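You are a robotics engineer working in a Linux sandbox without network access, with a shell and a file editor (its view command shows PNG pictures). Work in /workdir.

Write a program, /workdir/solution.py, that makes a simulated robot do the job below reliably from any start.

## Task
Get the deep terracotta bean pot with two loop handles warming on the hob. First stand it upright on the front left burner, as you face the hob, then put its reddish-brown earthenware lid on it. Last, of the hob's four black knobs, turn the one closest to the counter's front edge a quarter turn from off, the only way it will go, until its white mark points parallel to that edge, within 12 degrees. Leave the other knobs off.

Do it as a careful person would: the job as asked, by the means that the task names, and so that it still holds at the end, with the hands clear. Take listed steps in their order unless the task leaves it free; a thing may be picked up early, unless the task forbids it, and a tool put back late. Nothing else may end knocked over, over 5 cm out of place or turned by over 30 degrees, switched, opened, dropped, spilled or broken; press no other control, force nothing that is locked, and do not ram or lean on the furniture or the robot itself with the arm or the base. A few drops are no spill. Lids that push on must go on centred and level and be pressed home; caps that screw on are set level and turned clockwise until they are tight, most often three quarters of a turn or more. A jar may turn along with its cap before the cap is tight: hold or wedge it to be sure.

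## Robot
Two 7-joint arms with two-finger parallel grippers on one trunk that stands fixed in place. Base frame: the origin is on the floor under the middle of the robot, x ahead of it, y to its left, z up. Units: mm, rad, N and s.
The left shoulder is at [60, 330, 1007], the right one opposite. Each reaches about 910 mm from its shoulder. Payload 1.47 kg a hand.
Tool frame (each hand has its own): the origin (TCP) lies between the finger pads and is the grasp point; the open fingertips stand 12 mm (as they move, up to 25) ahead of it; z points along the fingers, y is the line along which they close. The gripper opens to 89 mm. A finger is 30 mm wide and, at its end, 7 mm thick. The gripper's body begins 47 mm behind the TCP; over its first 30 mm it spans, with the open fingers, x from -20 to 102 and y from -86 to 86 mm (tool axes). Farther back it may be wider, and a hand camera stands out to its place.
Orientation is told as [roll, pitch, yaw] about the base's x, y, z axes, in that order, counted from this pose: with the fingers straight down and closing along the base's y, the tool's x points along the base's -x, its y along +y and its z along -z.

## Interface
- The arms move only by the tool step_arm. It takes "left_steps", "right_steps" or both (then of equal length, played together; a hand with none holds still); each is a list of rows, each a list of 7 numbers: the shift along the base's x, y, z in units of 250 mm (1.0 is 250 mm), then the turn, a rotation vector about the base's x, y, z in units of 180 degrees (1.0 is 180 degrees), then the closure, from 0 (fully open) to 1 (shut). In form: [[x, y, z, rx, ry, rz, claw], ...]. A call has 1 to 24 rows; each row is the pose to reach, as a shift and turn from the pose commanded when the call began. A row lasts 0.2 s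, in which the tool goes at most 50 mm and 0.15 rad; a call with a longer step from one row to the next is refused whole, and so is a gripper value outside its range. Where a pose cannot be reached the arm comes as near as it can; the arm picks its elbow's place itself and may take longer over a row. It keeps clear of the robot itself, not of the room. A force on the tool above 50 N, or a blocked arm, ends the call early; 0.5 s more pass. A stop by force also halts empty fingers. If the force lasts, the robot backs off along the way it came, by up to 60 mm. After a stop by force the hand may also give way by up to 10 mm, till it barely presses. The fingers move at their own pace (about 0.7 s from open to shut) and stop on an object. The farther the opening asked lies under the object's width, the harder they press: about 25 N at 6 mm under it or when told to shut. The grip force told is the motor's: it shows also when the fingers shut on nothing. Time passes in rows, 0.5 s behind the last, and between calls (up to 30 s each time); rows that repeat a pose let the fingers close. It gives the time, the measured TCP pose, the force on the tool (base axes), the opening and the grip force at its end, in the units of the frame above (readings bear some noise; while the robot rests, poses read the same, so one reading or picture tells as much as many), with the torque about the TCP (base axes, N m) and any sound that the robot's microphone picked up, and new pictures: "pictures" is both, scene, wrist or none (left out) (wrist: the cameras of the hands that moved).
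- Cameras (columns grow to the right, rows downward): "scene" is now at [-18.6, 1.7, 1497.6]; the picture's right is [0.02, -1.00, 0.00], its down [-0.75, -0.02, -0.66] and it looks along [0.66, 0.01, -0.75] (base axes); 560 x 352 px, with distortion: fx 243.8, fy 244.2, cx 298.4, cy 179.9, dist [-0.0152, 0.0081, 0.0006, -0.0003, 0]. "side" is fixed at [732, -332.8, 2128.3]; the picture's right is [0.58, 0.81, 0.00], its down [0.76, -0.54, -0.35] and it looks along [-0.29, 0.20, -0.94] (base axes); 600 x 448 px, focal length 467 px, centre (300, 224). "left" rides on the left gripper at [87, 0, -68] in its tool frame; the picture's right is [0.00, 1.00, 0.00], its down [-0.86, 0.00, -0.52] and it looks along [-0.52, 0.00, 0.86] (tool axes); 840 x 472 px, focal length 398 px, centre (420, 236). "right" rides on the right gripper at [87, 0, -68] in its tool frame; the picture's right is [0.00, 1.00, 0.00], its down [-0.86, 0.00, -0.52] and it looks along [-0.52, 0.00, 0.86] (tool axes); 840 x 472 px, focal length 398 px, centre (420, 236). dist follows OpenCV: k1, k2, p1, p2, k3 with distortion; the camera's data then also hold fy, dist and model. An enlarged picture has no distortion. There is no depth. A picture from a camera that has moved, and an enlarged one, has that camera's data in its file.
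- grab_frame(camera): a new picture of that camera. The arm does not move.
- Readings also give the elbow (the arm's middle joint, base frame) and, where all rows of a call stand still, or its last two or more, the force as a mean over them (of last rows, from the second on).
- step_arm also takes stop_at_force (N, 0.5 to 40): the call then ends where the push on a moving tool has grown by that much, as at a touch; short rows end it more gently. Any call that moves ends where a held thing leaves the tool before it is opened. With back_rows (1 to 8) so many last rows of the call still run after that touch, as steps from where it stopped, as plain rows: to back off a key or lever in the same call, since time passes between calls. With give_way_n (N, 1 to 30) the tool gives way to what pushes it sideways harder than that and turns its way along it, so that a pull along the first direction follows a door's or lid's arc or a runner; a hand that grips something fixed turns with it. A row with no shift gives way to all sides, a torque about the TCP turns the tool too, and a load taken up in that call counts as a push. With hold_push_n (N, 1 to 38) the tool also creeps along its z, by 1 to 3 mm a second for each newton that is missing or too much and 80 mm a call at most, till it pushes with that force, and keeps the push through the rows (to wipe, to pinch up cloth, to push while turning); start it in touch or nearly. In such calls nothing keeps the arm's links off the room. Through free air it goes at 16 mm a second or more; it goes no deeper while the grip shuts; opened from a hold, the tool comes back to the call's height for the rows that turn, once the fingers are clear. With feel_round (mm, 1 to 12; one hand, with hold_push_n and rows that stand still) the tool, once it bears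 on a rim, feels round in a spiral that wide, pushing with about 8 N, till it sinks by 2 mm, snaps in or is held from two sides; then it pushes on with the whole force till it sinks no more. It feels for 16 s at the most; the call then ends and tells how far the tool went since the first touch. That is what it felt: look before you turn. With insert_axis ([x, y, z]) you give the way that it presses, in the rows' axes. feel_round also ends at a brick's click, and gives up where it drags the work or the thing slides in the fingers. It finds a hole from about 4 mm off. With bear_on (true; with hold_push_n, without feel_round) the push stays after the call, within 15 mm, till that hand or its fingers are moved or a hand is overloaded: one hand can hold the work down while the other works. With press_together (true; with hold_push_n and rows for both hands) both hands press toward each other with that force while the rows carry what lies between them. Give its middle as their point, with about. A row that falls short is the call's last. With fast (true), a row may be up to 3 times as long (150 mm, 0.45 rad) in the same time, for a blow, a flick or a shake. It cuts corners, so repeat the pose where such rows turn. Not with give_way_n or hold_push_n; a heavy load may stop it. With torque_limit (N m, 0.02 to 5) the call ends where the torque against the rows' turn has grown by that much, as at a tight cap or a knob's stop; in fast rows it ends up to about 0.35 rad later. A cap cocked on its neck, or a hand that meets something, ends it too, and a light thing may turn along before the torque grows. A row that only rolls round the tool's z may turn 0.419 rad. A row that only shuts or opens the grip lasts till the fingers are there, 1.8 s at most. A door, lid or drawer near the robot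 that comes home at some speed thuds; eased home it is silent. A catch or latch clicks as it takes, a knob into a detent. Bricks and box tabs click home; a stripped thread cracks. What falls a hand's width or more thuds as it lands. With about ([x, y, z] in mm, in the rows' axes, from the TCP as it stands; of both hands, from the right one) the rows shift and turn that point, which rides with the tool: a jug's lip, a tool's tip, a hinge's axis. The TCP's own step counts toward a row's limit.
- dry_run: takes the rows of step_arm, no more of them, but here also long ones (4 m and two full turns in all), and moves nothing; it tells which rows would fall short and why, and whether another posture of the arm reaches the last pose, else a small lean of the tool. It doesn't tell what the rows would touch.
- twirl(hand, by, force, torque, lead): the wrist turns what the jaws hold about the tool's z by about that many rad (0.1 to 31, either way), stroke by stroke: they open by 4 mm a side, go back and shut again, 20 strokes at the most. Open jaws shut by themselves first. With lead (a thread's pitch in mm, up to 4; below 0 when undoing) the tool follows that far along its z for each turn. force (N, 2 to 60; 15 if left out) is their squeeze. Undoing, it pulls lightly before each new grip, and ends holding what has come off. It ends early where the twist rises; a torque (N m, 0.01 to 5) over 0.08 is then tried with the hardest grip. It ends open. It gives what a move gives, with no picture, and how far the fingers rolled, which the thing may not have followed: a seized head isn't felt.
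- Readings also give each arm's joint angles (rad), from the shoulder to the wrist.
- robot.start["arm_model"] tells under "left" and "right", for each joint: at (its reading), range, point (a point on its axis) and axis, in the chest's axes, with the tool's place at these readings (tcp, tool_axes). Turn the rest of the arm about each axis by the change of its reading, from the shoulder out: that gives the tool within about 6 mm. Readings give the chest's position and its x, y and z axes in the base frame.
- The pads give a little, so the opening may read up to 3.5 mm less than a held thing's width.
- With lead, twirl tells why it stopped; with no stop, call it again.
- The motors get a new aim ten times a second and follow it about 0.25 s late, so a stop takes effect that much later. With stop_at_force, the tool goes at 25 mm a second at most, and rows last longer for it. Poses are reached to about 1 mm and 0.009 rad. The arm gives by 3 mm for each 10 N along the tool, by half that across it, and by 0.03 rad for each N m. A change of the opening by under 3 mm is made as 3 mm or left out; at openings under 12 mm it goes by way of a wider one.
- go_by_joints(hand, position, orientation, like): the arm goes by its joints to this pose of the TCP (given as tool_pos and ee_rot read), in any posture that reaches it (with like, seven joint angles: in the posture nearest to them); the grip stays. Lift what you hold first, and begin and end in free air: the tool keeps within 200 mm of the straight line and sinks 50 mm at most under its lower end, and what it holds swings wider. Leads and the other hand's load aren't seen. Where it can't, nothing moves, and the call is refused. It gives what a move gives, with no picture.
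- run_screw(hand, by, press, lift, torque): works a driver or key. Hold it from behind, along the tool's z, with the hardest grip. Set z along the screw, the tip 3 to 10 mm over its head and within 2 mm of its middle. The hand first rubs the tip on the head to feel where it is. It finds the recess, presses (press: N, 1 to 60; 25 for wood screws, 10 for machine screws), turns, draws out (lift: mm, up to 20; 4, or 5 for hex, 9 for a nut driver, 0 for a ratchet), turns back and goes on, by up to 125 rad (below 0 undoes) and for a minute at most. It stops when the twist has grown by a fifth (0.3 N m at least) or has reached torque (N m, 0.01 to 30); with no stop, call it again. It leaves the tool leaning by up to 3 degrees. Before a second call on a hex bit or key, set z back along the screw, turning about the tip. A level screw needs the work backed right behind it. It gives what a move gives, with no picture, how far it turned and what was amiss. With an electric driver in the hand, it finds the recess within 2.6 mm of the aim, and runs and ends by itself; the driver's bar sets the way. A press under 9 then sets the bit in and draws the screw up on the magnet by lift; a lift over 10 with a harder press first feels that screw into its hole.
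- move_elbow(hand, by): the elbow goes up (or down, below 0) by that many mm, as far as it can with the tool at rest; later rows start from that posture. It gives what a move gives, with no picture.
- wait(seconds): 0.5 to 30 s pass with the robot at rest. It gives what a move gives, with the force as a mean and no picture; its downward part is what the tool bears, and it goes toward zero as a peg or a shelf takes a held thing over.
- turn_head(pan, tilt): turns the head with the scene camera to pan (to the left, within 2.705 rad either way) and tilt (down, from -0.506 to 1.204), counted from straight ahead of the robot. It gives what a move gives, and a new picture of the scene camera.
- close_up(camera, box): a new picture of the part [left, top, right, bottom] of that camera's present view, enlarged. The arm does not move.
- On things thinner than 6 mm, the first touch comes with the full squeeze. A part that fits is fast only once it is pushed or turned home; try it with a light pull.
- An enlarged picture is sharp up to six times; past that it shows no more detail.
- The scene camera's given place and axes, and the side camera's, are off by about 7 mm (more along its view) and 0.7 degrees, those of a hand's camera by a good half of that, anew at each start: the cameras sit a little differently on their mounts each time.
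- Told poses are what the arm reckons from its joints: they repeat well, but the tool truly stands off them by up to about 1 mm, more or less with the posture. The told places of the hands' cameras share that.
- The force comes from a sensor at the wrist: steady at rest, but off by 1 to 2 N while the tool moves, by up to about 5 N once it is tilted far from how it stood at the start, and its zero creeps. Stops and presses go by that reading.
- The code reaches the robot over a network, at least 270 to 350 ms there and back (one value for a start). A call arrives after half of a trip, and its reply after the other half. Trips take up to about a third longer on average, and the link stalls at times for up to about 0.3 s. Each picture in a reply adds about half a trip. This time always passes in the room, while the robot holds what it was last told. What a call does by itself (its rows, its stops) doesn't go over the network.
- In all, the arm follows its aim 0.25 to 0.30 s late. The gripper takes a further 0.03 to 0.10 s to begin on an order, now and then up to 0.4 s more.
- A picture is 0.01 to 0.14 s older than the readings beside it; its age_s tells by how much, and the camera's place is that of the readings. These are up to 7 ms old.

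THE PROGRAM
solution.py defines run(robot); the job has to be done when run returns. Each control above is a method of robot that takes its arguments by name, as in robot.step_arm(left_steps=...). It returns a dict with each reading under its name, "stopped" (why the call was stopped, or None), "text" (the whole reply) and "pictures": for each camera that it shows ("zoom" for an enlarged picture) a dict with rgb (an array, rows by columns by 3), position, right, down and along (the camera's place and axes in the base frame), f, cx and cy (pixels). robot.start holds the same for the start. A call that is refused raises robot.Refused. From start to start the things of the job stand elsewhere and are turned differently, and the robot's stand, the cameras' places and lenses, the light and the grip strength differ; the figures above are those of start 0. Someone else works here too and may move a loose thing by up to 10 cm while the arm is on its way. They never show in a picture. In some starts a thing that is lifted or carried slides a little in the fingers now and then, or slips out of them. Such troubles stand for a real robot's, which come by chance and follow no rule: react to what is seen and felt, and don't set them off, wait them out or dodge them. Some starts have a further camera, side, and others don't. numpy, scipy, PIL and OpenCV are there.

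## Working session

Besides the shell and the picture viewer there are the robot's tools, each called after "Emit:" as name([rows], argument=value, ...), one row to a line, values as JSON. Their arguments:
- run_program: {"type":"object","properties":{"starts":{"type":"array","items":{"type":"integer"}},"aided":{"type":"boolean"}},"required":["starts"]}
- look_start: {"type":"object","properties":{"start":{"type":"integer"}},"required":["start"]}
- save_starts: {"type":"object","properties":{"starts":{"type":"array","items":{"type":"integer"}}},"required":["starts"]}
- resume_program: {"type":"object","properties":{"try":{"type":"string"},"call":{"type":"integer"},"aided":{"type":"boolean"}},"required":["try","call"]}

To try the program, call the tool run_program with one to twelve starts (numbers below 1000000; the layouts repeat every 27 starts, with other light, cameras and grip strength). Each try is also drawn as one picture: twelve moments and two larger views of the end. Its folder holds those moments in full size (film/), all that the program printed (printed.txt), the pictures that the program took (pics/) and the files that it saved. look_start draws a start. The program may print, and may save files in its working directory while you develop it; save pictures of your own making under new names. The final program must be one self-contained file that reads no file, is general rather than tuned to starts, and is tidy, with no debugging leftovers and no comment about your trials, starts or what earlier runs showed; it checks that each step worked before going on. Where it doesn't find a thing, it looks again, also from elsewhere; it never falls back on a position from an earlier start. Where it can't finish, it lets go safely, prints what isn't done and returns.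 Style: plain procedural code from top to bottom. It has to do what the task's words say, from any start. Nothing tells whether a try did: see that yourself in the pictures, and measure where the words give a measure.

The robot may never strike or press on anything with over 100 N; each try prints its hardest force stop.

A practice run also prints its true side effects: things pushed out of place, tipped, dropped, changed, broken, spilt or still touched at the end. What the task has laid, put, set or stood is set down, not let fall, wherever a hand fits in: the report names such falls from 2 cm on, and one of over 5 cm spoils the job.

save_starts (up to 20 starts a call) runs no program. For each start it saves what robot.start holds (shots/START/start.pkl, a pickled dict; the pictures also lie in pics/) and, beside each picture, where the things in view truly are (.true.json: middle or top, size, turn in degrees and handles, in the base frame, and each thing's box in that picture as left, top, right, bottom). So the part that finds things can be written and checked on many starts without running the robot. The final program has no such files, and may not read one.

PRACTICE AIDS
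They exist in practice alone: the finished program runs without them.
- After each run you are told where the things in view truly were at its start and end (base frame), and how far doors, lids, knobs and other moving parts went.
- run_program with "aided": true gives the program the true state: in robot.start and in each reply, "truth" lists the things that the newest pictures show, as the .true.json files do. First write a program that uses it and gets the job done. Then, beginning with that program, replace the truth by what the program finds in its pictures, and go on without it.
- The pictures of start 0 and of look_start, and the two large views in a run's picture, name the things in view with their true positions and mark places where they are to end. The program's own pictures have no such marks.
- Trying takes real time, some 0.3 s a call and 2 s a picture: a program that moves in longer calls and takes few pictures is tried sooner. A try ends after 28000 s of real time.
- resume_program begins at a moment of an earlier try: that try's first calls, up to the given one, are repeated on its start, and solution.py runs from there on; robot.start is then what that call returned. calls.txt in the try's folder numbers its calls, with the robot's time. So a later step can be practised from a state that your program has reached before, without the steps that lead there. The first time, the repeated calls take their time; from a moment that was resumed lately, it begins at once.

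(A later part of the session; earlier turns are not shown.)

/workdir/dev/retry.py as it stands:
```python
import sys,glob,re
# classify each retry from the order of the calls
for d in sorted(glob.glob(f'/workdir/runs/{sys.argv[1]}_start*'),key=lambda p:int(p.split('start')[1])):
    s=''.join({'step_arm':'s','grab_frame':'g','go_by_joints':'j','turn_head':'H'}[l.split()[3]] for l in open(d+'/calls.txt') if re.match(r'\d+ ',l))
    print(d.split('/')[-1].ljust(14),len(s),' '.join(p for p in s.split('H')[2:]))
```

Emit:
run_program(starts=[54024,81025,108026,135002,162004,189009,216011,243014,270016,297017,324020,351023])

```text
start 54024: the program ran to its end; ended at 200 s after 93 calls; force stops 0; side effects: none; picture: runs/015_start54024/film.png
truly, at the start (base frame, mm): bean pot middle [650.0, -307.0, 1038.0], turned -90.0 degrees; hob front left ring top [650.0, -75.0, 978.0], turned -90.0 degrees; lid middle [641.0, 159.0, 951.0], turned -108.0 degrees; hob front left knob middle [590.0, -490.0, 950.0], turned to 0.0 degrees (shut 0.0, open 160.0); curtain ring middle [432.0, 3.0, 870.0], slid to 0.0 (shut 0.0, open 562.0); curtain ring middle [432.0, -83.0, 870.0], slid to 0.0 (shut 0.0, open 481.0); curtain ring middle [432.0, 145.0, 870.0], slid to 0.0 (shut 0.0, open 642.0); curtain ring middle [432.0, -202.0, 870.0], slid to 0.0 (shut 0.0, open 401.0); curtain ring middle [432.0, 258.0, 870.0], slid to 0.0 (shut 0.0, open 722.0)
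truly, at the end (base frame, mm): bean pot middle [651.0, -77.0, 1038.0], turned -89.0 degrees; hob front left ring top [650.0, -75.0, 978.0], turned -90.0 degrees; lid middle [649.0, -75.0, 1119.0], turned -129.0 degrees; hob front left knob middle [590.0, -490.0, 950.0], turned to 89.9 degrees (shut 0.0, open 160.0); lid middle [810.0, -700.0, 1123.0], turned -95.0 degrees; lid middle [842.0, -614.0, 1123.0], turned -80.0 degrees; hob back left knob middle [710.0, -490.0, 950.0], turned to 0.0 degrees (shut 0.0, open 160.0); oil bottle middle [810.0, -700.0, 1029.0], turned -95.0 degrees
truly, parts that move: hob front left knob turns from 0 (shut) to 160 (open) degrees: 0 at the start, 0 to 89.9 on the way, 89.9 at the end; curtain ring slides from 0 (shut) to 562 (open) mm: 0 at the start, 0 to 0 on the way, 0 at the end; curtain ring slides from 0 (shut) to 481 (open) mm: 0 at the start, 0 to 0 on the way, 0 at the end; curtain ring slides from 0 (shut) to 642 (open) mm: 0 at the start, 0 to 0 on the way, 0 at the end; curtain ring slides from 0 (shut) to 401 (open) mm: 0 at the start, 0 to 0 on the way, 0 at the end; curtain ring slides from 0 (shut) to 722 (open) mm: 0 at the start, 0 to 0 on the way, 0 at the end; hob curtain slides from 0 (shut) to 802 (open) mm: 0 at the start, 0 to 0 on the way, 0 at the end; curtain ring slides from 0 (shut) to 80 (open) mm: 0 at the start, 0 to 0 on the way, 0 at the end

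start 81025: the program ran to its end; ended at 198 s after 93 calls; force stops 0; side effects: none; picture: runs/015_start81025/film.png
truly, at the start (base frame, mm): bean pot middle [650.0, -207.0, 1038.0], turned -90.0 degrees; hob front left ring top [650.0, 25.0, 978.0], turned -90.0 degrees; lid middle [605.0, 314.0, 951.0], turned 131.0 degrees; hob front left knob middle [590.0, -390.0, 950.0], turned to 0.0 degrees (shut 0.0, open 160.0); curtain ring middle [432.0, 103.0, 870.0], slid to 0.0 (shut 0.0, open 562.0); curtain ring middle [432.0, 17.0, 870.0], slid to 0.0 (shut 0.0, open 481.0); curtain ring middle [432.0, 245.0, 870.0], slid to 0.0 (shut 0.0, open 642.0); curtain ring middle [432.0, -102.0, 870.0], slid to 0.0 (shut 0.0, open 401.0); curtain ring middle [432.0, -206.0, 870.0], slid to 0.0 (shut 0.0, open 321.0); curtain ring middle [432.0, 358.0, 870.0], slid to 0.0 (shut 0.0, open 722.0); curtain ring middle [432.0, -338.0, 870.0], slid to 0.0 (shut 0.0, open 241.0)
truly, at the end (base frame, mm): bean pot middle [649.0, 26.0, 1038.0], turned -90.0 degrees; hob front left ring top [650.0, 25.0, 978.0], turned -90.0 degrees; lid middle [649.0, 28.0, 1119.0], turned 105.0 degrees; hob front left knob middle [590.0, -390.0, 950.0], turned to 90.3 degrees (shut 0.0, open 160.0); curtain ring middle [432.0, -565.0, 870.0], slid to 0.0 (shut 0.0, open 80.0); hob curtain middle [432.0, 499.0, 870.0], slid to 0.0 (shut 0.0, open 802.0); lid middle [855.0, -600.0, 1123.0], turned -95.0 degrees
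truly, parts that move: hob front left knob turns from 0 (shut) to 160 (open) degrees: 0 at the start, 0 to 90.3 on the way, 90.3 at the end; curtain ring slides from 0 (shut) to 562 (open) mm: 0 at the start, 0 to 0 on the way, 0 at the end; curtain ring slides from 0 (shut) to 481 (open) mm: 0 at the start, 0 to 0 on the way, 0 at the end; curtain ring slides from 0 (shut) to 642 (open) mm: 0 at the start, 0 to 0 on the way, 0 at the end; curtain ring slides from 0 (shut) to 401 (open) mm: 0 at the start, 0 to 0 on the way, 0 at the end; curtain ring slides from 0 (shut) to 321 (open) mm: 0 at the start, 0 to 0 on the way, 0 at the end; curtain ring slides from 0 (shut) to 722 (open) mm: 0 at the start, 0 to 0 on the way, 0 at the end; curtain ring slides from 0 (shut) to 241 (open) mm: 0 at the start, 0 to 0 on the way, 0 at the end

start 108026: the program ran to its end; ended at 191 s after 93 calls; force stops 0; side effects: none; picture: runs/015_start108026/film.png
truly, at the start (base frame, mm): bean pot middle [650.0, -257.0, 1038.0], turned -90.0 degrees; hob front left ring top [650.0, -25.0, 978.0], turned -90.0 degrees; lid middle [519.0, 311.0, 951.0], turned 44.0 degrees; hob front left knob middle [590.0, -440.0, 950.0], turned to 0.0 degrees (shut 0.0, open 160.0); curtain ring middle [432.0, 52.0, 870.0], slid to 0.0 (shut 0.0, open 562.0); curtain ring middle [432.0, -33.0, 870.0], slid to 0.0 (shut 0.0, open 481.0); curtain ring middle [432.0, 195.0, 870.0], slid to 0.0 (shut 0.0, open 642.0); curtain ring middle [432.0, -152.0, 870.0], slid to 0.0 (shut 0.0, open 401.0)
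truly, at the end (base frame, mm): bean pot middle [653.0, -23.0, 1038.0], turned -90.0 degrees; hob front left ring top [650.0, -25.0, 978.0], turned -90.0 degrees; lid middle [652.0, -21.0, 1119.0], turned 15.0 degrees; hob front left knob middle [590.0, -440.0, 950.0], turned to 90.0 degrees (shut 0.0, open 160.0); hob back left knob middle [710.0, -440.0, 950.0], turned to 0.0 degrees (shut 0.0, open 160.0)
truly, parts that move: hob front left knob turns from 0 (shut) to 160 (open) degrees: 0 at the start, 0 to 90.1 on the way, 90 at the end; curtain ring slides from 0 (shut) to 562 (open) mm: 0 at the start, 0 to 0 on the way, 0 at the end; curtain ring slides from 0 (shut) to 481 (open) mm: 0 at the start, 0 to 0 on the way, 0 at the end; curtain ring slides from 0 (shut) to 642 (open) mm: 0 at the start, 0 to 0 on the way, 0 at the end; curtain ring slides from 0 (shut) to 401 (open) mm: 0 at the start, 0 to 0 on the way, 0 at the end; hob curtain slides from 0 (shut) to 802 (open) mm: 0 at the start, 0 to 0 on the way, 0 at the end; curtain ring slides from 0 (shut) to 722 (open) mm: 0 at the start, 0 to 0 on the way, 0 at the end; curtain ring slides from 0 (shut) to 80 (open) mm: 0 at the start, 0 to 0 on the way, 0 at the end

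start 135002: the program ran to its end; ended at 195 s after 93 calls; force stops 0; side effects: none; picture: runs/015_start135002/film.png
truly, at the start (base frame, mm): bean pot middle [650.0, -307.0, 1038.0], turned -90.0 degrees; hob front left ring top [650.0, -75.0, 978.0], turned -90.0 degrees; lid middle [629.0, 264.0, 951.0], turned -7.0 degrees; hob front left knob middle [590.0, -490.0, 950.0], turned to 0.0 degrees (shut 0.0, open 160.0); curtain ring middle [432.0, -306.0, 870.0], slid to 0.0 (shut 0.0, open 321.0); curtain ring middle [432.0, 2.0, 870.0], slid to 0.0 (shut 0.0, open 562.0); curtain ring middle [432.0, 145.0, 870.0], slid to 0.0 (shut 0.0, open 642.0); curtain ring middle [432.0, -438.0, 870.0], slid to 0.0 (shut 0.0, open 241.0); curtain ring middle [432.0, -202.0, 870.0], slid to 0.0 (shut 0.0, open 401.0); curtain ring middle [432.0, -83.0, 870.0], slid to 0.0 (shut 0.0, open 481.0); curtain ring middle [432.0, -529.0, 870.0], slid to 0.0 (shut 0.0, open 160.0); curtain ring middle [432.0, 258.0, 870.0], slid to 0.0 (shut 0.0, open 722.0)
truly, at the end (base frame, mm): bean pot middle [655.0, -74.0, 1038.0], turned -90.0 degrees; hob front left ring top [650.0, -75.0, 978.0], turned -90.0 degrees; lid middle [656.0, -73.0, 1119.0], turned -34.0 degrees; hob front left knob middle [590.0, -490.0, 950.0], turned to 90.3 degrees (shut 0.0, open 160.0); lid middle [822.0, -700.0, 1123.0], turned -95.0 degrees; curtain ring middle [432.0, -665.0, 870.0], slid to 0.0 (shut 0.0, open 80.0); lid middle [854.0, -614.0, 1123.0], turned -80.0 degrees; hob back left knob middle [710.0, -490.0, 950.0], turned to 0.0 degrees (shut 0.0, open 160.0); oil bottle middle [822.0, -700.0, 1029.0], turned -95.0 degrees
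truly, parts that move: hob front left knob turns from 0 (shut) to 160 (open) degrees: 0 at the start, 0 to 90.3 on the way, 90.3 at the end; curtain ring slides from 0 (shut) to 321 (open) mm: 0 at the start, 0 to 0 on the way, 0 at the end; curtain ring slides from 0 (shut) to 562 (open) mm: 0 at the start, 0 to 0 on the way, 0 at the end; curtain ring slides from 0 (shut) to 642 (open) mm: 0 at the start, 0 to 0 on the way, 0 at the end; curtain ring slides from 0 (shut) to 241 (open) mm: 0 at the start, 0 to 0 on the way, 0 at the end; curtain ring slides from 0 (shut) to 401 (open) mm: 0 at the start, 0 to 0 on the way, 0 at the end; curtain ring slides from 0 (shut) to 481 (open) mm: 0 at the start, 0 to 0 on the way, 0 at the end; curtain ring slides from 0 (shut) to 160 (open) mm: 0 at the start, 0 to 0 on the way, 0 at the end

start 162004: the program ran to its end; ended at 203 s after 93 calls; force stops 0; side effects: none; picture: runs/015_start162004/film.png
truly, at the start (base frame, mm): bean pot middle [700.0, -307.0, 1038.0], turned -90.0 degrees; hob front left ring top [700.0, -75.0, 978.0], turned -90.0 degrees; lid middle [644.0, 172.0, 951.0], turned -15.0 degrees; hob front left knob middle [640.0, -490.0, 950.0], turned to 0.0 degrees (shut 0.0, open 160.0); curtain ring middle [482.0, 2.0, 870.0], slid to 0.0 (shut 0.0, open 562.0); curtain ring middle [482.0, 145.0, 870.0], slid to 0.0 (shut 0.0, open 642.0)
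truly, at the end (base frame, mm): bean pot middle [702.0, -76.0, 1038.0], turned -90.0 degrees; hob front left ring top [700.0, -75.0, 978.0], turned -90.0 degrees; lid middle [701.0, -75.0, 1119.0], turned -31.0 degrees; hob front left knob middle [640.0, -490.0, 950.0], turned to 89.8 degrees (shut 0.0, open 160.0); lid middle [870.0, -700.0, 1123.0], turned -95.0 degrees; curtain ring middle [482.0, -438.0, 870.0], slid to 0.0 (shut 0.0, open 241.0); hob back left knob middle [760.0, -490.0, 950.0], turned to 0.0 degrees (shut 0.0, open 160.0)
truly, parts that move: hob front left knob turns from 0 (shut) to 160 (open) degrees: 0 at the start, 0 to 89.8 on the way, 89.8 at the end; curtain ring slides from 0 (shut) to 562 (open) mm: 0 at the start, 0 to 0 on the way, 0 at the end; curtain ring slides from 0 (shut) to 642 (open) mm: 0 at the start, 0 to 0 on the way, 0 at the end; hob curtain slides from 0 (shut) to 802 (open) mm: 0 at the start, 0 to 0 on the way, 0 at the end; curtain ring slides from 0 (shut) to 80 (open) mm: 0 at the start, 0 to 0 on the way, 0 at the end; curtain ring slides from 0 (shut) to 160 (open) mm: 0 at the start, 0 to 0 on the way, 0 at the end; curtain ring slides from 0 (shut) to 241 (open) mm: 0 at the start, 0 to 0 on the way, 0 at the end; hob back left knob turns from 0 (shut) to 160 (open) degrees: 0 at the start, 0 to 0 on the way, 0 at the end

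start 189009: the program ran to its end; ended at 188 s after 93 calls; force stops 0; side effects: none; picture: runs/015_start189009/film.png
truly, at the start (base frame, mm): bean pot middle [600.0, -157.0, 1038.0], turned -90.0 degrees; hob front left ring top [600.0, 75.0, 978.0], turned -90.0 degrees; lid middle [471.0, 290.0, 951.0], turned 166.0 degrees; hob front left knob middle [540.0, -340.0, 950.0], turned to 0.0 degrees (shut 0.0, open 160.0); curtain ring middle [382.0, -156.0, 870.0], slid to 0.0 (shut 0.0, open 321.0); curtain ring middle [382.0, -288.0, 870.0], slid to 0.0 (shut 0.0, open 241.0); curtain ring middle [382.0, 152.0, 870.0], slid to 0.0 (shut 0.0, open 562.0); curtain ring middle [382.0, 67.0, 870.0], slid to 0.0 (shut 0.0, open 481.0); curtain ring middle [382.0, -52.0, 870.0], slid to 0.0 (shut 0.0, open 401.0); curtain ring middle [382.0, -379.0, 870.0], slid to 0.0 (shut 0.0, open 160.0); curtain ring middle [382.0, 295.0, 870.0], slid to 0.0 (shut 0.0, open 642.0)
truly, at the end (base frame, mm): bean pot middle [602.0, 71.0, 1038.0], turned -90.0 degrees; hob front left ring top [600.0, 75.0, 978.0], turned -90.0 degrees; lid middle [601.0, 70.0, 1119.0], turned 147.0 degrees; hob front left knob middle [540.0, -340.0, 950.0], turned to 89.9 degrees (shut 0.0, open 160.0); lid middle [855.0, -595.0, 1123.0], turned -95.0 degrees; salt cellar middle [800.0, 425.0, 995.0], turned -90.0 degrees
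truly, parts that move: hob front left knob turns from 0 (shut) to 160 (open) degrees: 0 at the start, 0 to 90 on the way, 89.9 at the end; curtain ring slides from 0 (shut) to 321 (open) mm: 0 at the start, 0 to 0 on the way, 0 at the end; curtain ring slides from 0 (shut) to 241 (open) mm: 0 at the start, 0 to 0 on the way, 0 at the end; curtain ring slides from 0 (shut) to 562 (open) mm: 0 at the start, 0 to 0 on the way, 0 at the end; curtain ring slides from 0 (shut) to 481 (open) mm: 0 at the start, 0 to 0 on the way, 0 at the end; curtain ring slides from 0 (shut) to 401 (open) mm: 0 at the start, 0 to 0 on the way, 0 at the end; curtain ring slides from 0 (shut) to 160 (open) mm: 0 at the start, 0 to 0 on the way, 0 at the end; curtain ring slides from 0 (shut) to 642 (open) mm: 0 at the start, 0 to 0 on the way, 0 at the end

start 216011: the program ran to its end; ended at 227 s after 109 calls; force stops 0; side effects: none; picture: runs/015_start216011/film.png
truly, at the start (base frame, mm): bean pot middle [600.0, -157.0, 1038.0], turned -90.0 degrees; hob front left ring top [600.0, 75.0, 978.0], turned -90.0 degrees; lid middle [552.0, 369.0, 951.0], turned -167.0 degrees; hob front left knob middle [540.0, -340.0, 950.0], turned to 0.0 degrees (shut 0.0, open 160.0); curtain ring middle [382.0, -156.0, 870.0], slid to 0.0 (shut 0.0, open 321.0); curtain ring middle [382.0, -288.0, 870.0], slid to 0.0 (shut 0.0, open 241.0); curtain ring middle [382.0, 67.0, 870.0], slid to 0.0 (shut 0.0, open 481.0); curtain ring middle [382.0, 152.0, 870.0], slid to 0.0 (shut 0.0, open 562.0); curtain ring middle [382.0, -52.0, 870.0], slid to 0.0 (shut 0.0, open 401.0); curtain ring middle [382.0, -379.0, 870.0], slid to 0.0 (shut 0.0, open 160.0)
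truly, at the end (base frame, mm): bean pot middle [598.0, 74.0, 1038.0], turned -90.0 degrees; hob front left ring top [600.0, 75.0, 978.0], turned -90.0 degrees; lid middle [597.0, 76.0, 1119.0], turned 161.0 degrees; hob front left knob middle [540.0, -340.0, 950.0], turned to 89.5 degrees (shut 0.0, open 160.0); lid middle [774.0, -550.0, 1123.0], turned -95.0 degrees; lid middle [806.0, -464.0, 1123.0], turned -80.0 degrees; oil bottle middle [774.0, -550.0, 1029.0], turned -95.0 degrees; salt cellar middle [800.0, 425.0, 995.0], turned -90.0 degrees
truly, parts that move: hob front left knob turns from 0 (shut) to 160 (open) degrees: 0 at the start, 0 to 92 on the way, 89.5 at the end; curtain ring slides from 0 (shut) to 321 (open) mm: 0 at the start, 0 to 0 on the way, 0 at the end; curtain ring slides from 0 (shut) to 241 (open) mm: 0 at the start, 0 to 0 on the way, 0 at the end; curtain ring slides from 0 (shut) to 481 (open) mm: 0 at the start, 0 to 0 on the way, 0 at the end; curtain ring slides from 0 (shut) to 562 (open) mm: 0 at the start, 0 to 0 on the way, 0 at the end; curtain ring slides from 0 (shut) to 401 (open) mm: 0 at the start, 0 to 0 on the way, 0 at the end; curtain ring slides from 0 (shut) to 160 (open) mm: 0 at the start, 0 to 0 on the way, 0 at the end; curtain ring slides from 0 (shut) to 722 (open) mm: 0 at the start, 0 to 0 on the way, 0 at the end

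start 243014: the program ran to its end; ended at 197 s after 93 calls; force stops 0; side effects: none; picture: runs/015_start243014/film.png
truly, at the start (base frame, mm): bean pot middle [600.0, -257.0, 1038.0], turned -90.0 degrees; hob front left ring top [600.0, -25.0, 978.0], turned -90.0 degrees; lid middle [580.0, 202.0, 951.0], turned 105.0 degrees; hob front left knob middle [540.0, -440.0, 950.0], turned to 0.0 degrees (shut 0.0, open 160.0); curtain ring middle [382.0, 52.0, 870.0], slid to 0.0 (shut 0.0, open 562.0); curtain ring middle [382.0, -256.0, 870.0], slid to 0.0 (shut 0.0, open 321.0); curtain ring middle [382.0, -33.0, 870.0], slid to 0.0 (shut 0.0, open 481.0); curtain ring middle [382.0, -152.0, 870.0], slid to 0.0 (shut 0.0, open 401.0); curtain ring middle [382.0, 195.0, 870.0], slid to 0.0 (shut 0.0, open 642.0); curtain ring middle [382.0, -388.0, 870.0], slid to 0.0 (shut 0.0, open 241.0); curtain ring middle [382.0, -479.0, 870.0], slid to 0.0 (shut 0.0, open 160.0); curtain ring middle [382.0, 308.0, 870.0], slid to 0.0 (shut 0.0, open 722.0)
truly, at the end (base frame, mm): bean pot middle [599.0, -28.0, 1038.0], turned -90.0 degrees; hob front left ring top [600.0, -25.0, 978.0], turned -90.0 degrees; lid middle [597.0, -27.0, 1119.0], turned 85.0 degrees; hob front left knob middle [540.0, -440.0, 950.0], turned to 90.0 degrees (shut 0.0, open 160.0); lid middle [835.0, -650.0, 1123.0], turned -95.0 degrees; hob back left knob middle [660.0, -440.0, 950.0], turned to 0.0 degrees (shut 0.0, open 160.0); lid middle [867.0, -564.0, 1123.0], turned -80.0 degrees; oil bottle middle [835.0, -650.0, 1029.0], turned -95.0 degrees
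truly, parts that move: hob front left knob turns from 0 (shut) to 160 (open) degrees: 0 at the start, 0 to 90 on the way, 90 at the end; curtain ring slides from 0 (shut) to 562 (open) mm: 0 at the start, 0 to 0 on the way, 0 at the end; curtain ring slides from 0 (shut) to 321 (open) mm: 0 at the start, 0 to 0 on the way, 0 at the end; curtain ring slides from 0 (shut) to 481 (open) mm: 0 at the start, 0 to 0 on the way, 0 at the end; curtain ring slides from 0 (shut) to 401 (open) mm: 0 at the start, 0 to 0 on the way, 0 at the end; curtain ring slides from 0 (shut) to 642 (open) mm: 0 at the start, 0 to 0 on the way, 0 at the end; curtain ring slides from 0 (shut) to 241 (open) mm: 0 at the start, 0 to 0 on the way, 0 at the end; curtain ring slides from 0 (shut) to 160 (open) mm: 0 at the start, 0 to 0 on the way, 0 at the end

start 270016: the program ran to its end; ended at 245 s after 115 calls; force stops 0; side effects: none; picture: runs/015_start270016/film.png
truly, at the start (base frame, mm): bean pot middle [600.0, -257.0, 1038.0], turned -90.0 degrees; hob front left ring top [600.0, -25.0, 978.0], turned -90.0 degrees; lid middle [556.0, 221.0, 951.0], turned 173.0 degrees; hob front left knob middle [540.0, -440.0, 950.0], turned to 0.0 degrees (shut 0.0, open 160.0); curtain ring middle [382.0, 53.0, 870.0], slid to 0.0 (shut 0.0, open 562.0); curtain ring middle [382.0, -33.0, 870.0], slid to 0.0 (shut 0.0, open 481.0); curtain ring middle [382.0, 195.0, 870.0], slid to 0.0 (shut 0.0, open 642.0); curtain ring middle [382.0, -152.0, 870.0], slid to 0.0 (shut 0.0, open 401.0); curtain ring middle [382.0, -256.0, 870.0], slid to 0.0 (shut 0.0, open 321.0)
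truly, at the end (base frame, mm): bean pot middle [601.0, -29.0, 1038.0], turned -90.0 degrees; hob front left ring top [600.0, -25.0, 978.0], turned -90.0 degrees; lid middle [600.0, -30.0, 1119.0], turned 154.0 degrees; hob front left knob middle [540.0, -440.0, 950.0], turned to 89.7 degrees (shut 0.0, open 160.0); hob back left knob middle [660.0, -440.0, 950.0], turned to 0.0 degrees (shut 0.0, open 160.0)
truly, parts that move: hob front left knob turns from 0 (shut) to 160 (open) degrees: 0 at the start, 0 to 89.7 on the way, 89.7 at the end; curtain ring slides from 0 (shut) to 562 (open) mm: 0 at the start, 0 to 0 on the way, 0 at the end; curtain ring slides from 0 (shut) to 481 (open) mm: 0 at the start, 0 to 0 on the way, 0 at the end; curtain ring slides from 0 (shut) to 642 (open) mm: 0 at the start, 0 to 0 on the way, 0 at the end; curtain ring slides from 0 (shut) to 401 (open) mm: 0 at the start, 0 to 0 on the way, 0 at the end; curtain ring slides from 0 (shut) to 321 (open) mm: 0 at the start, 0 to 0 on the way, 0 at the end; hob curtain slides from 0 (shut) to 802 (open) mm: 0 at the start, 0 to 0 on the way, 0 at the end; curtain ring slides from 0 (shut) to 722 (open) mm: 0 at the start, 0 to 0 on the way, 0 at the end

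start 297017: the program ran to its end; ended at 240 s after 109 calls; force stops 0; side effects: none; picture: runs/015_start297017/film.png
truly, at the start (base frame, mm): bean pot middle [650.0, -307.0, 1038.0], turned -90.0 degrees; hob front left ring top [650.0, -75.0, 978.0], turned -90.0 degrees; lid middle [551.0, 195.0, 951.0], turned -68.0 degrees; hob front left knob middle [590.0, -490.0, 950.0], turned to 0.0 degrees (shut 0.0, open 160.0); curtain ring middle [432.0, 3.0, 870.0], slid to 0.0 (shut 0.0, open 562.0); curtain ring middle [432.0, 145.0, 870.0], slid to 0.0 (shut 0.0, open 642.0); curtain ring middle [432.0, -83.0, 870.0], slid to 0.0 (shut 0.0, open 481.0); curtain ring middle [432.0, 258.0, 870.0], slid to 0.0 (shut 0.0, open 722.0); curtain ring middle [432.0, -202.0, 870.0], slid to 0.0 (shut 0.0, open 401.0)
truly, at the end (base frame, mm): bean pot middle [657.0, -75.0, 1038.0], turned -90.0 degrees; hob front left ring top [650.0, -75.0, 978.0], turned -90.0 degrees; lid middle [656.0, -74.0, 1119.0], turned -92.0 degrees; hob front left knob middle [590.0, -490.0, 950.0], turned to 90.7 degrees (shut 0.0, open 160.0); curtain ring middle [432.0, -665.0, 870.0], slid to 0.0 (shut 0.0, open 80.0); curtain ring middle [432.0, -529.0, 870.0], slid to 0.0 (shut 0.0, open 160.0); hob back left knob middle [710.0, -490.0, 950.0], turned to 0.0 degrees (shut 0.0, open 160.0)
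truly, parts that move: hob front left knob turns from 0 (shut) to 160 (open) degrees: 0 at the start, 0 to 90.8 on the way, 90.7 at the end; curtain ring slides from 0 (shut) to 562 (open) mm: 0 at the start, 0 to 0 on the way, 0 at the end; curtain ring slides from 0 (shut) to 642 (open) mm: 0 at the start, 0 to 0 on the way, 0 at the end; curtain ring slides from 0 (shut) to 481 (open) mm: 0 at the start, 0 to 0 on the way, 0 at the end; curtain ring slides from 0 (shut) to 722 (open) mm: 0 at the start, 0 to 0 on the way, 0 at the end; curtain ring slides from 0 (shut) to 401 (open) mm: 0 at the start, 0 to 0 on the way, 0 at the end; hob curtain slides from 0 (shut) to 802 (open) mm: 0 at the start, 0 to 0 on the way, 0 at the end; curtain ring slides from 0 (shut) to 80 (open) mm: 0 at the start, 0 to 0 on the way, 0 at the end

start 324020: the program ran to its end; ended at 217 s after 109 calls; force stops 0; side effects: none; picture: runs/015_start324020/film.png
truly, at the start (base frame, mm): bean pot middle [600.0, -207.0, 1038.0], turned -90.0 degrees; hob front left ring top [600.0, 25.0, 978.0], turned -90.0 degrees; lid middle [468.0, 338.0, 951.0], turned -160.0 degrees; hob front left knob middle [540.0, -390.0, 950.0], turned to 0.0 degrees (shut 0.0, open 160.0); curtain ring middle [382.0, 17.0, 870.0], slid to 0.0 (shut 0.0, open 481.0); curtain ring middle [382.0, -206.0, 870.0], slid to 0.0 (shut 0.0, open 321.0); curtain ring middle [382.0, 102.0, 870.0], slid to 0.0 (shut 0.0, open 562.0); curtain ring middle [382.0, -102.0, 870.0], slid to 0.0 (shut 0.0, open 401.0); curtain ring middle [382.0, -338.0, 870.0], slid to 0.0 (shut 0.0, open 241.0); curtain ring middle [382.0, 245.0, 870.0], slid to 0.0 (shut 0.0, open 642.0); curtain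 ring middle [382.0, -429.0, 870.0], slid to 0.0 (shut 0.0, open 160.0)
truly, at the end (base frame, mm): bean pot middle [604.0, 21.0, 1038.0], turned -90.0 degrees; hob front left ring top [600.0, 25.0, 978.0], turned -90.0 degrees; lid middle [603.0, 19.0, 1119.0], turned 174.0 degrees; hob front left knob middle [540.0, -390.0, 950.0], turned to 89.8 degrees (shut 0.0, open 160.0); hob curtain middle [382.0, 499.0, 870.0], slid to 0.0 (shut 0.0, open 802.0); curtain ring middle [382.0, -565.0, 870.0], slid to 0.0 (shut 0.0, open 80.0); hob back left knob middle [660.0, -390.0, 950.0], turned to 0.0 degrees (shut 0.0, open 160.0); salt cellar middle [800.0, 375.0, 995.0], turned -90.0 degrees
truly, parts that move: hob front left knob turns from 0 (shut) to 160 (open) degrees: 0 at the start, 0 to 89.8 on the way, 89.8 at the end; curtain ring slides from 0 (shut) to 481 (open) mm: 0 at the start, 0 to 0 on the way, 0 at the end; curtain ring slides from 0 (shut) to 321 (open) mm: 0 at the start, 0 to 0 on the way, 0 at the end; curtain ring slides from 0 (shut) to 562 (open) mm: 0 at the start, 0 to 0 on the way, 0 at the end; curtain ring slides from 0 (shut) to 401 (open) mm: 0 at the start, 0 to 0 on the way, 0 at the end; curtain ring slides from 0 (shut) to 241 (open) mm: 0 at the start, 0 to 0 on the way, 0 at the end; curtain ring slides from 0 (shut) to 642 (open) mm: 0 at the start, 0 to 0 on the way, 0 at the end; curtain ring slides from 0 (shut) to 160 (open) mm: 0 at the start, 0 to 0 on the way, 0 at the end

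start 351023: the program ran to its end; ended at 232 s after 109 calls; force stops 0; side effects: none; picture: runs/015_start351023/film.png
truly, at the start (base frame, mm): bean pot middle [600.0, -257.0, 1038.0], turned -90.0 degrees; hob front left ring top [600.0, -25.0, 978.0], turned -90.0 degrees; lid middle [454.0, 187.0, 951.0], turned -177.0 degrees; hob front left knob middle [540.0, -440.0, 950.0], turned to 0.0 degrees (shut 0.0, open 160.0); curtain ring middle [382.0, 52.0, 870.0], slid to 0.0 (shut 0.0, open 562.0); curtain ring middle [382.0, -33.0, 870.0], slid to 0.0 (shut 0.0, open 481.0); curtain ring middle [382.0, 195.0, 870.0], slid to 0.0 (shut 0.0, open 642.0); curtain ring middle [382.0, -256.0, 870.0], slid to 0.0 (shut 0.0, open 321.0); curtain ring middle [382.0, -152.0, 870.0], slid to 0.0 (shut 0.0, open 401.0); curtain ring middle [382.0, -388.0, 870.0], slid to 0.0 (shut 0.0, open 241.0); curtain ring middle [382.0, 308.0, 870.0], slid to 0.0 (shut 0.0, open 722.0); curtain ring middle [382.0, -479.0, 870.0], slid to 0.0 (shut 0.0, open 160.0)
truly, at the end (base frame, mm): bean pot middle [603.0, -29.0, 1038.0], turned -90.0 degrees; hob front left ring top [600.0, -25.0, 978.0], turned -90.0 degrees; lid middle [602.0, -28.0, 1119.0], turned 163.0 degrees; hob front left knob middle [540.0, -440.0, 950.0], turned to 90.1 degrees (shut 0.0, open 160.0); lid middle [804.0, -650.0, 1123.0], turned -95.0 degrees; lid middle [836.0, -564.0, 1123.0], turned -80.0 degrees; curtain ring middle [382.0, -615.0, 870.0], slid to 0.0 (shut 0.0, open 80.0); hob curtain middle [382.0, 449.0, 870.0], slid to 0.0 (shut 0.0, open 802.0); hob back left knob middle [660.0, -440.0, 950.0], turned to 0.0 degrees (shut 0.0, open 160.0); oil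 bottle middle [804.0, -650.0, 1029.0], turned -95.0 degrees; curtain ring middle [382.0, -479.0, 870.0], slid to 0.0 (shut 0.0, open 160.0); curtain ring middle [382.0, 308.0, 870.0], slid to 0.0 (shut 0.0, open 722.0)
truly, parts that move: hob front left knob turns from 0 (shut) to 160 (open) degrees: 0 at the start, 0 to 90.1 on the way, 90.1 at the end; curtain ring slides from 0 (shut) to 562 (open) mm: 0 at the start, 0 to 0 on the way, 0 at the end; curtain ring slides from 0 (shut) to 481 (open) mm: 0 at the start, 0 to 0 on the way, 0 at the end; curtain ring slides from 0 (shut) to 642 (open) mm: 0 at the start, 0 to 0 on the way, 0 at the end; curtain ring slides from 0 (shut) to 321 (open) mm: 0 at the start, 0 to 0 on the way, 0 at the end; curtain ring slides from 0 (shut) to 401 (open) mm: 0 at the start, 0 to 0 on the way, 0 at the end; curtain ring slides from 0 (shut) to 241 (open) mm: 0 at the start, 0 to 0 on the way, 0 at the end; curtain ring slides from 0 (shut) to 722 (open) mm: 0 at the start, 0 to 0 on the way, 0 at the end
```

```bash
cd /workdir && cmp solution.py runs/015_start54024/solution.py && echo same && grep -nE "open\(|truth|import |print\(" solution.py; python dev/retry.py 015 | awk '$2>94'; cat runs/015_start*/printed.txt | wc -c; python - <<'EOF'
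import cv2,glob,numpy as np
rows=[]
for s in (216011,297017,324020,351023,270016):
    L=sorted(glob.glob(f'runs/015_start{s}/pics/*_left.png'))
    k=L[-14:-10] if s!=270016 else L[-14:-10]
    t=[cv2.resize(cv2.imread(f),(280,157),interpolation=cv2.INTER_AREA) for f in k]
    t.append(cv2.resize(cv2.imread(L[-1]),(280,157),interpolation=cv2.INTER_AREA))
    for i,f in zip(t,k+[L[-1]]): cv2.putText(i,f'{s} {f[-12:-9]}',(4,14),0,.45,(0,255,255),1)
    rows.append(np.hstack(t))
cv2.imwrite('/tmp/m3.png',np.vstack(rows))
EOF
```

```text
same
7:import cv2
8:import numpy as np
9:from scipy import ndimage
10:from scipy.spatial.transform import Rotation
523:        print(f"Not done: {'; '.join(steps[done:])} ({trouble}).")
527:        print(f"The hands are empty but not parked ({error}).")
015_start216011 109 sgsjjsggsggsggssggsggsggssssjsj sgsj sgsgsgsssj sgsj sgsgsgsgssgsgsgsgssssj sgsjsgsssssssgsj sgsj
015_start270016 115 sgsjjsggsggsggssggsggsggssssjsj sgsj sgsgsgsgssgssssj sgsj sgsgsgsgssgsgsgsgssssj sgsjsgsssssssgsj sgsj
015_start297017 109 sgsjjsggsggsggssggsggsggssssjsj sgsj sgsgsgsssj sgsj sgsgsgsgssgsgsgsgssssj sgsjsgsssssssgsj sgsj
015_start324020 109 sgsjjsggsggsggssggsggsggssssjsj sgsj sgsgsgsssj sgsj sgsgsgsgssgsgsgsgssssj sgsjsgsssssssgsj sgsj
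015_start351023 109 sgsjjsggsggsggssggsggsggssssjsj sgsj sgsgsgsssj sgsj sgsgsgsgssgsgsgsgssssj sgsjsgsssssssgsj sgsj
0
```

View /tmp/m3.png

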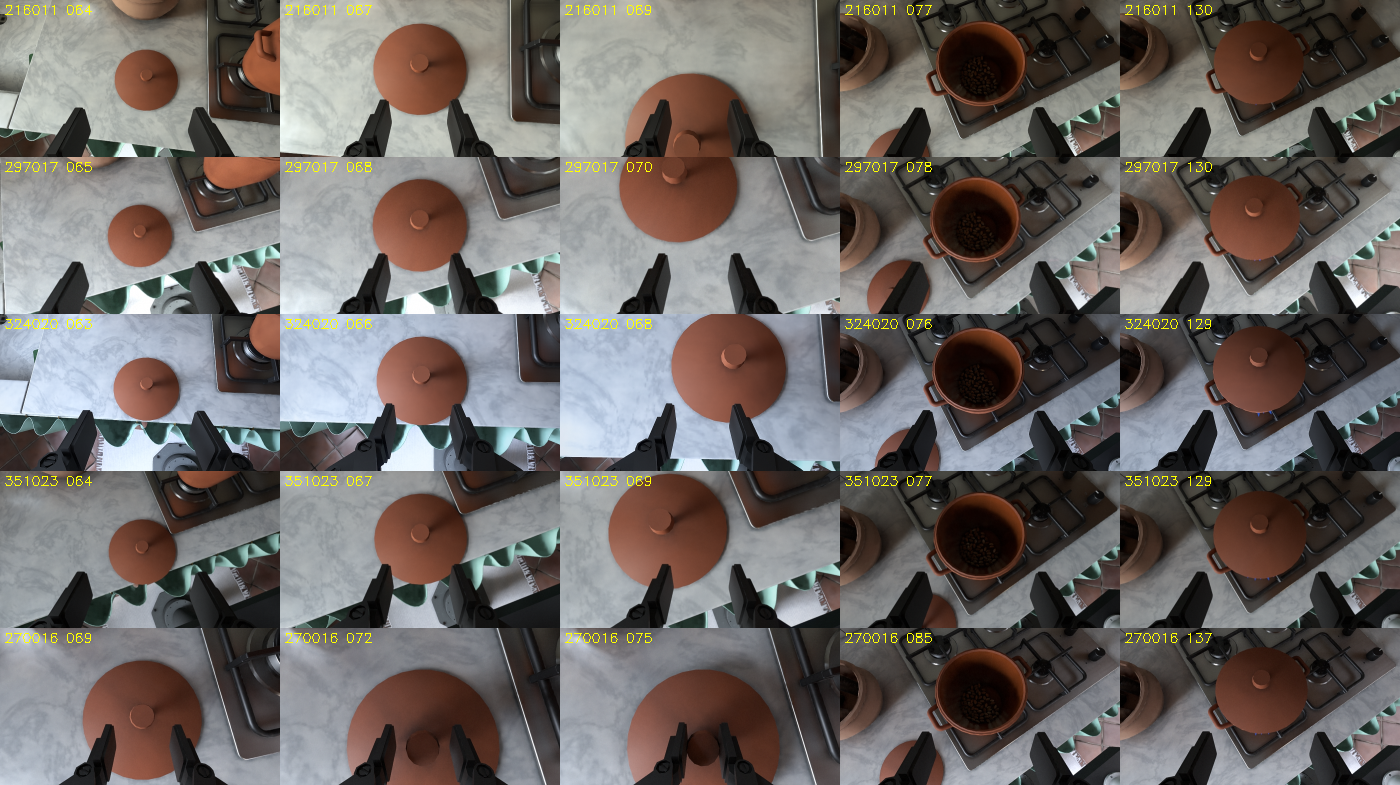

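```bash
cd /workdir && cmp solution.py dev/main.py && echo identical && python3 -c "import ast;ast.parse(open('solution.py').read());print('parses')" && wc -l solution.py && grep -n -i -E "truth|open\(|pickle|imwrite|\.save\(|imread" solution.py; echo "grep rc $?"
```

```text
identical
parses
527 solution.py
grep rc 1
```

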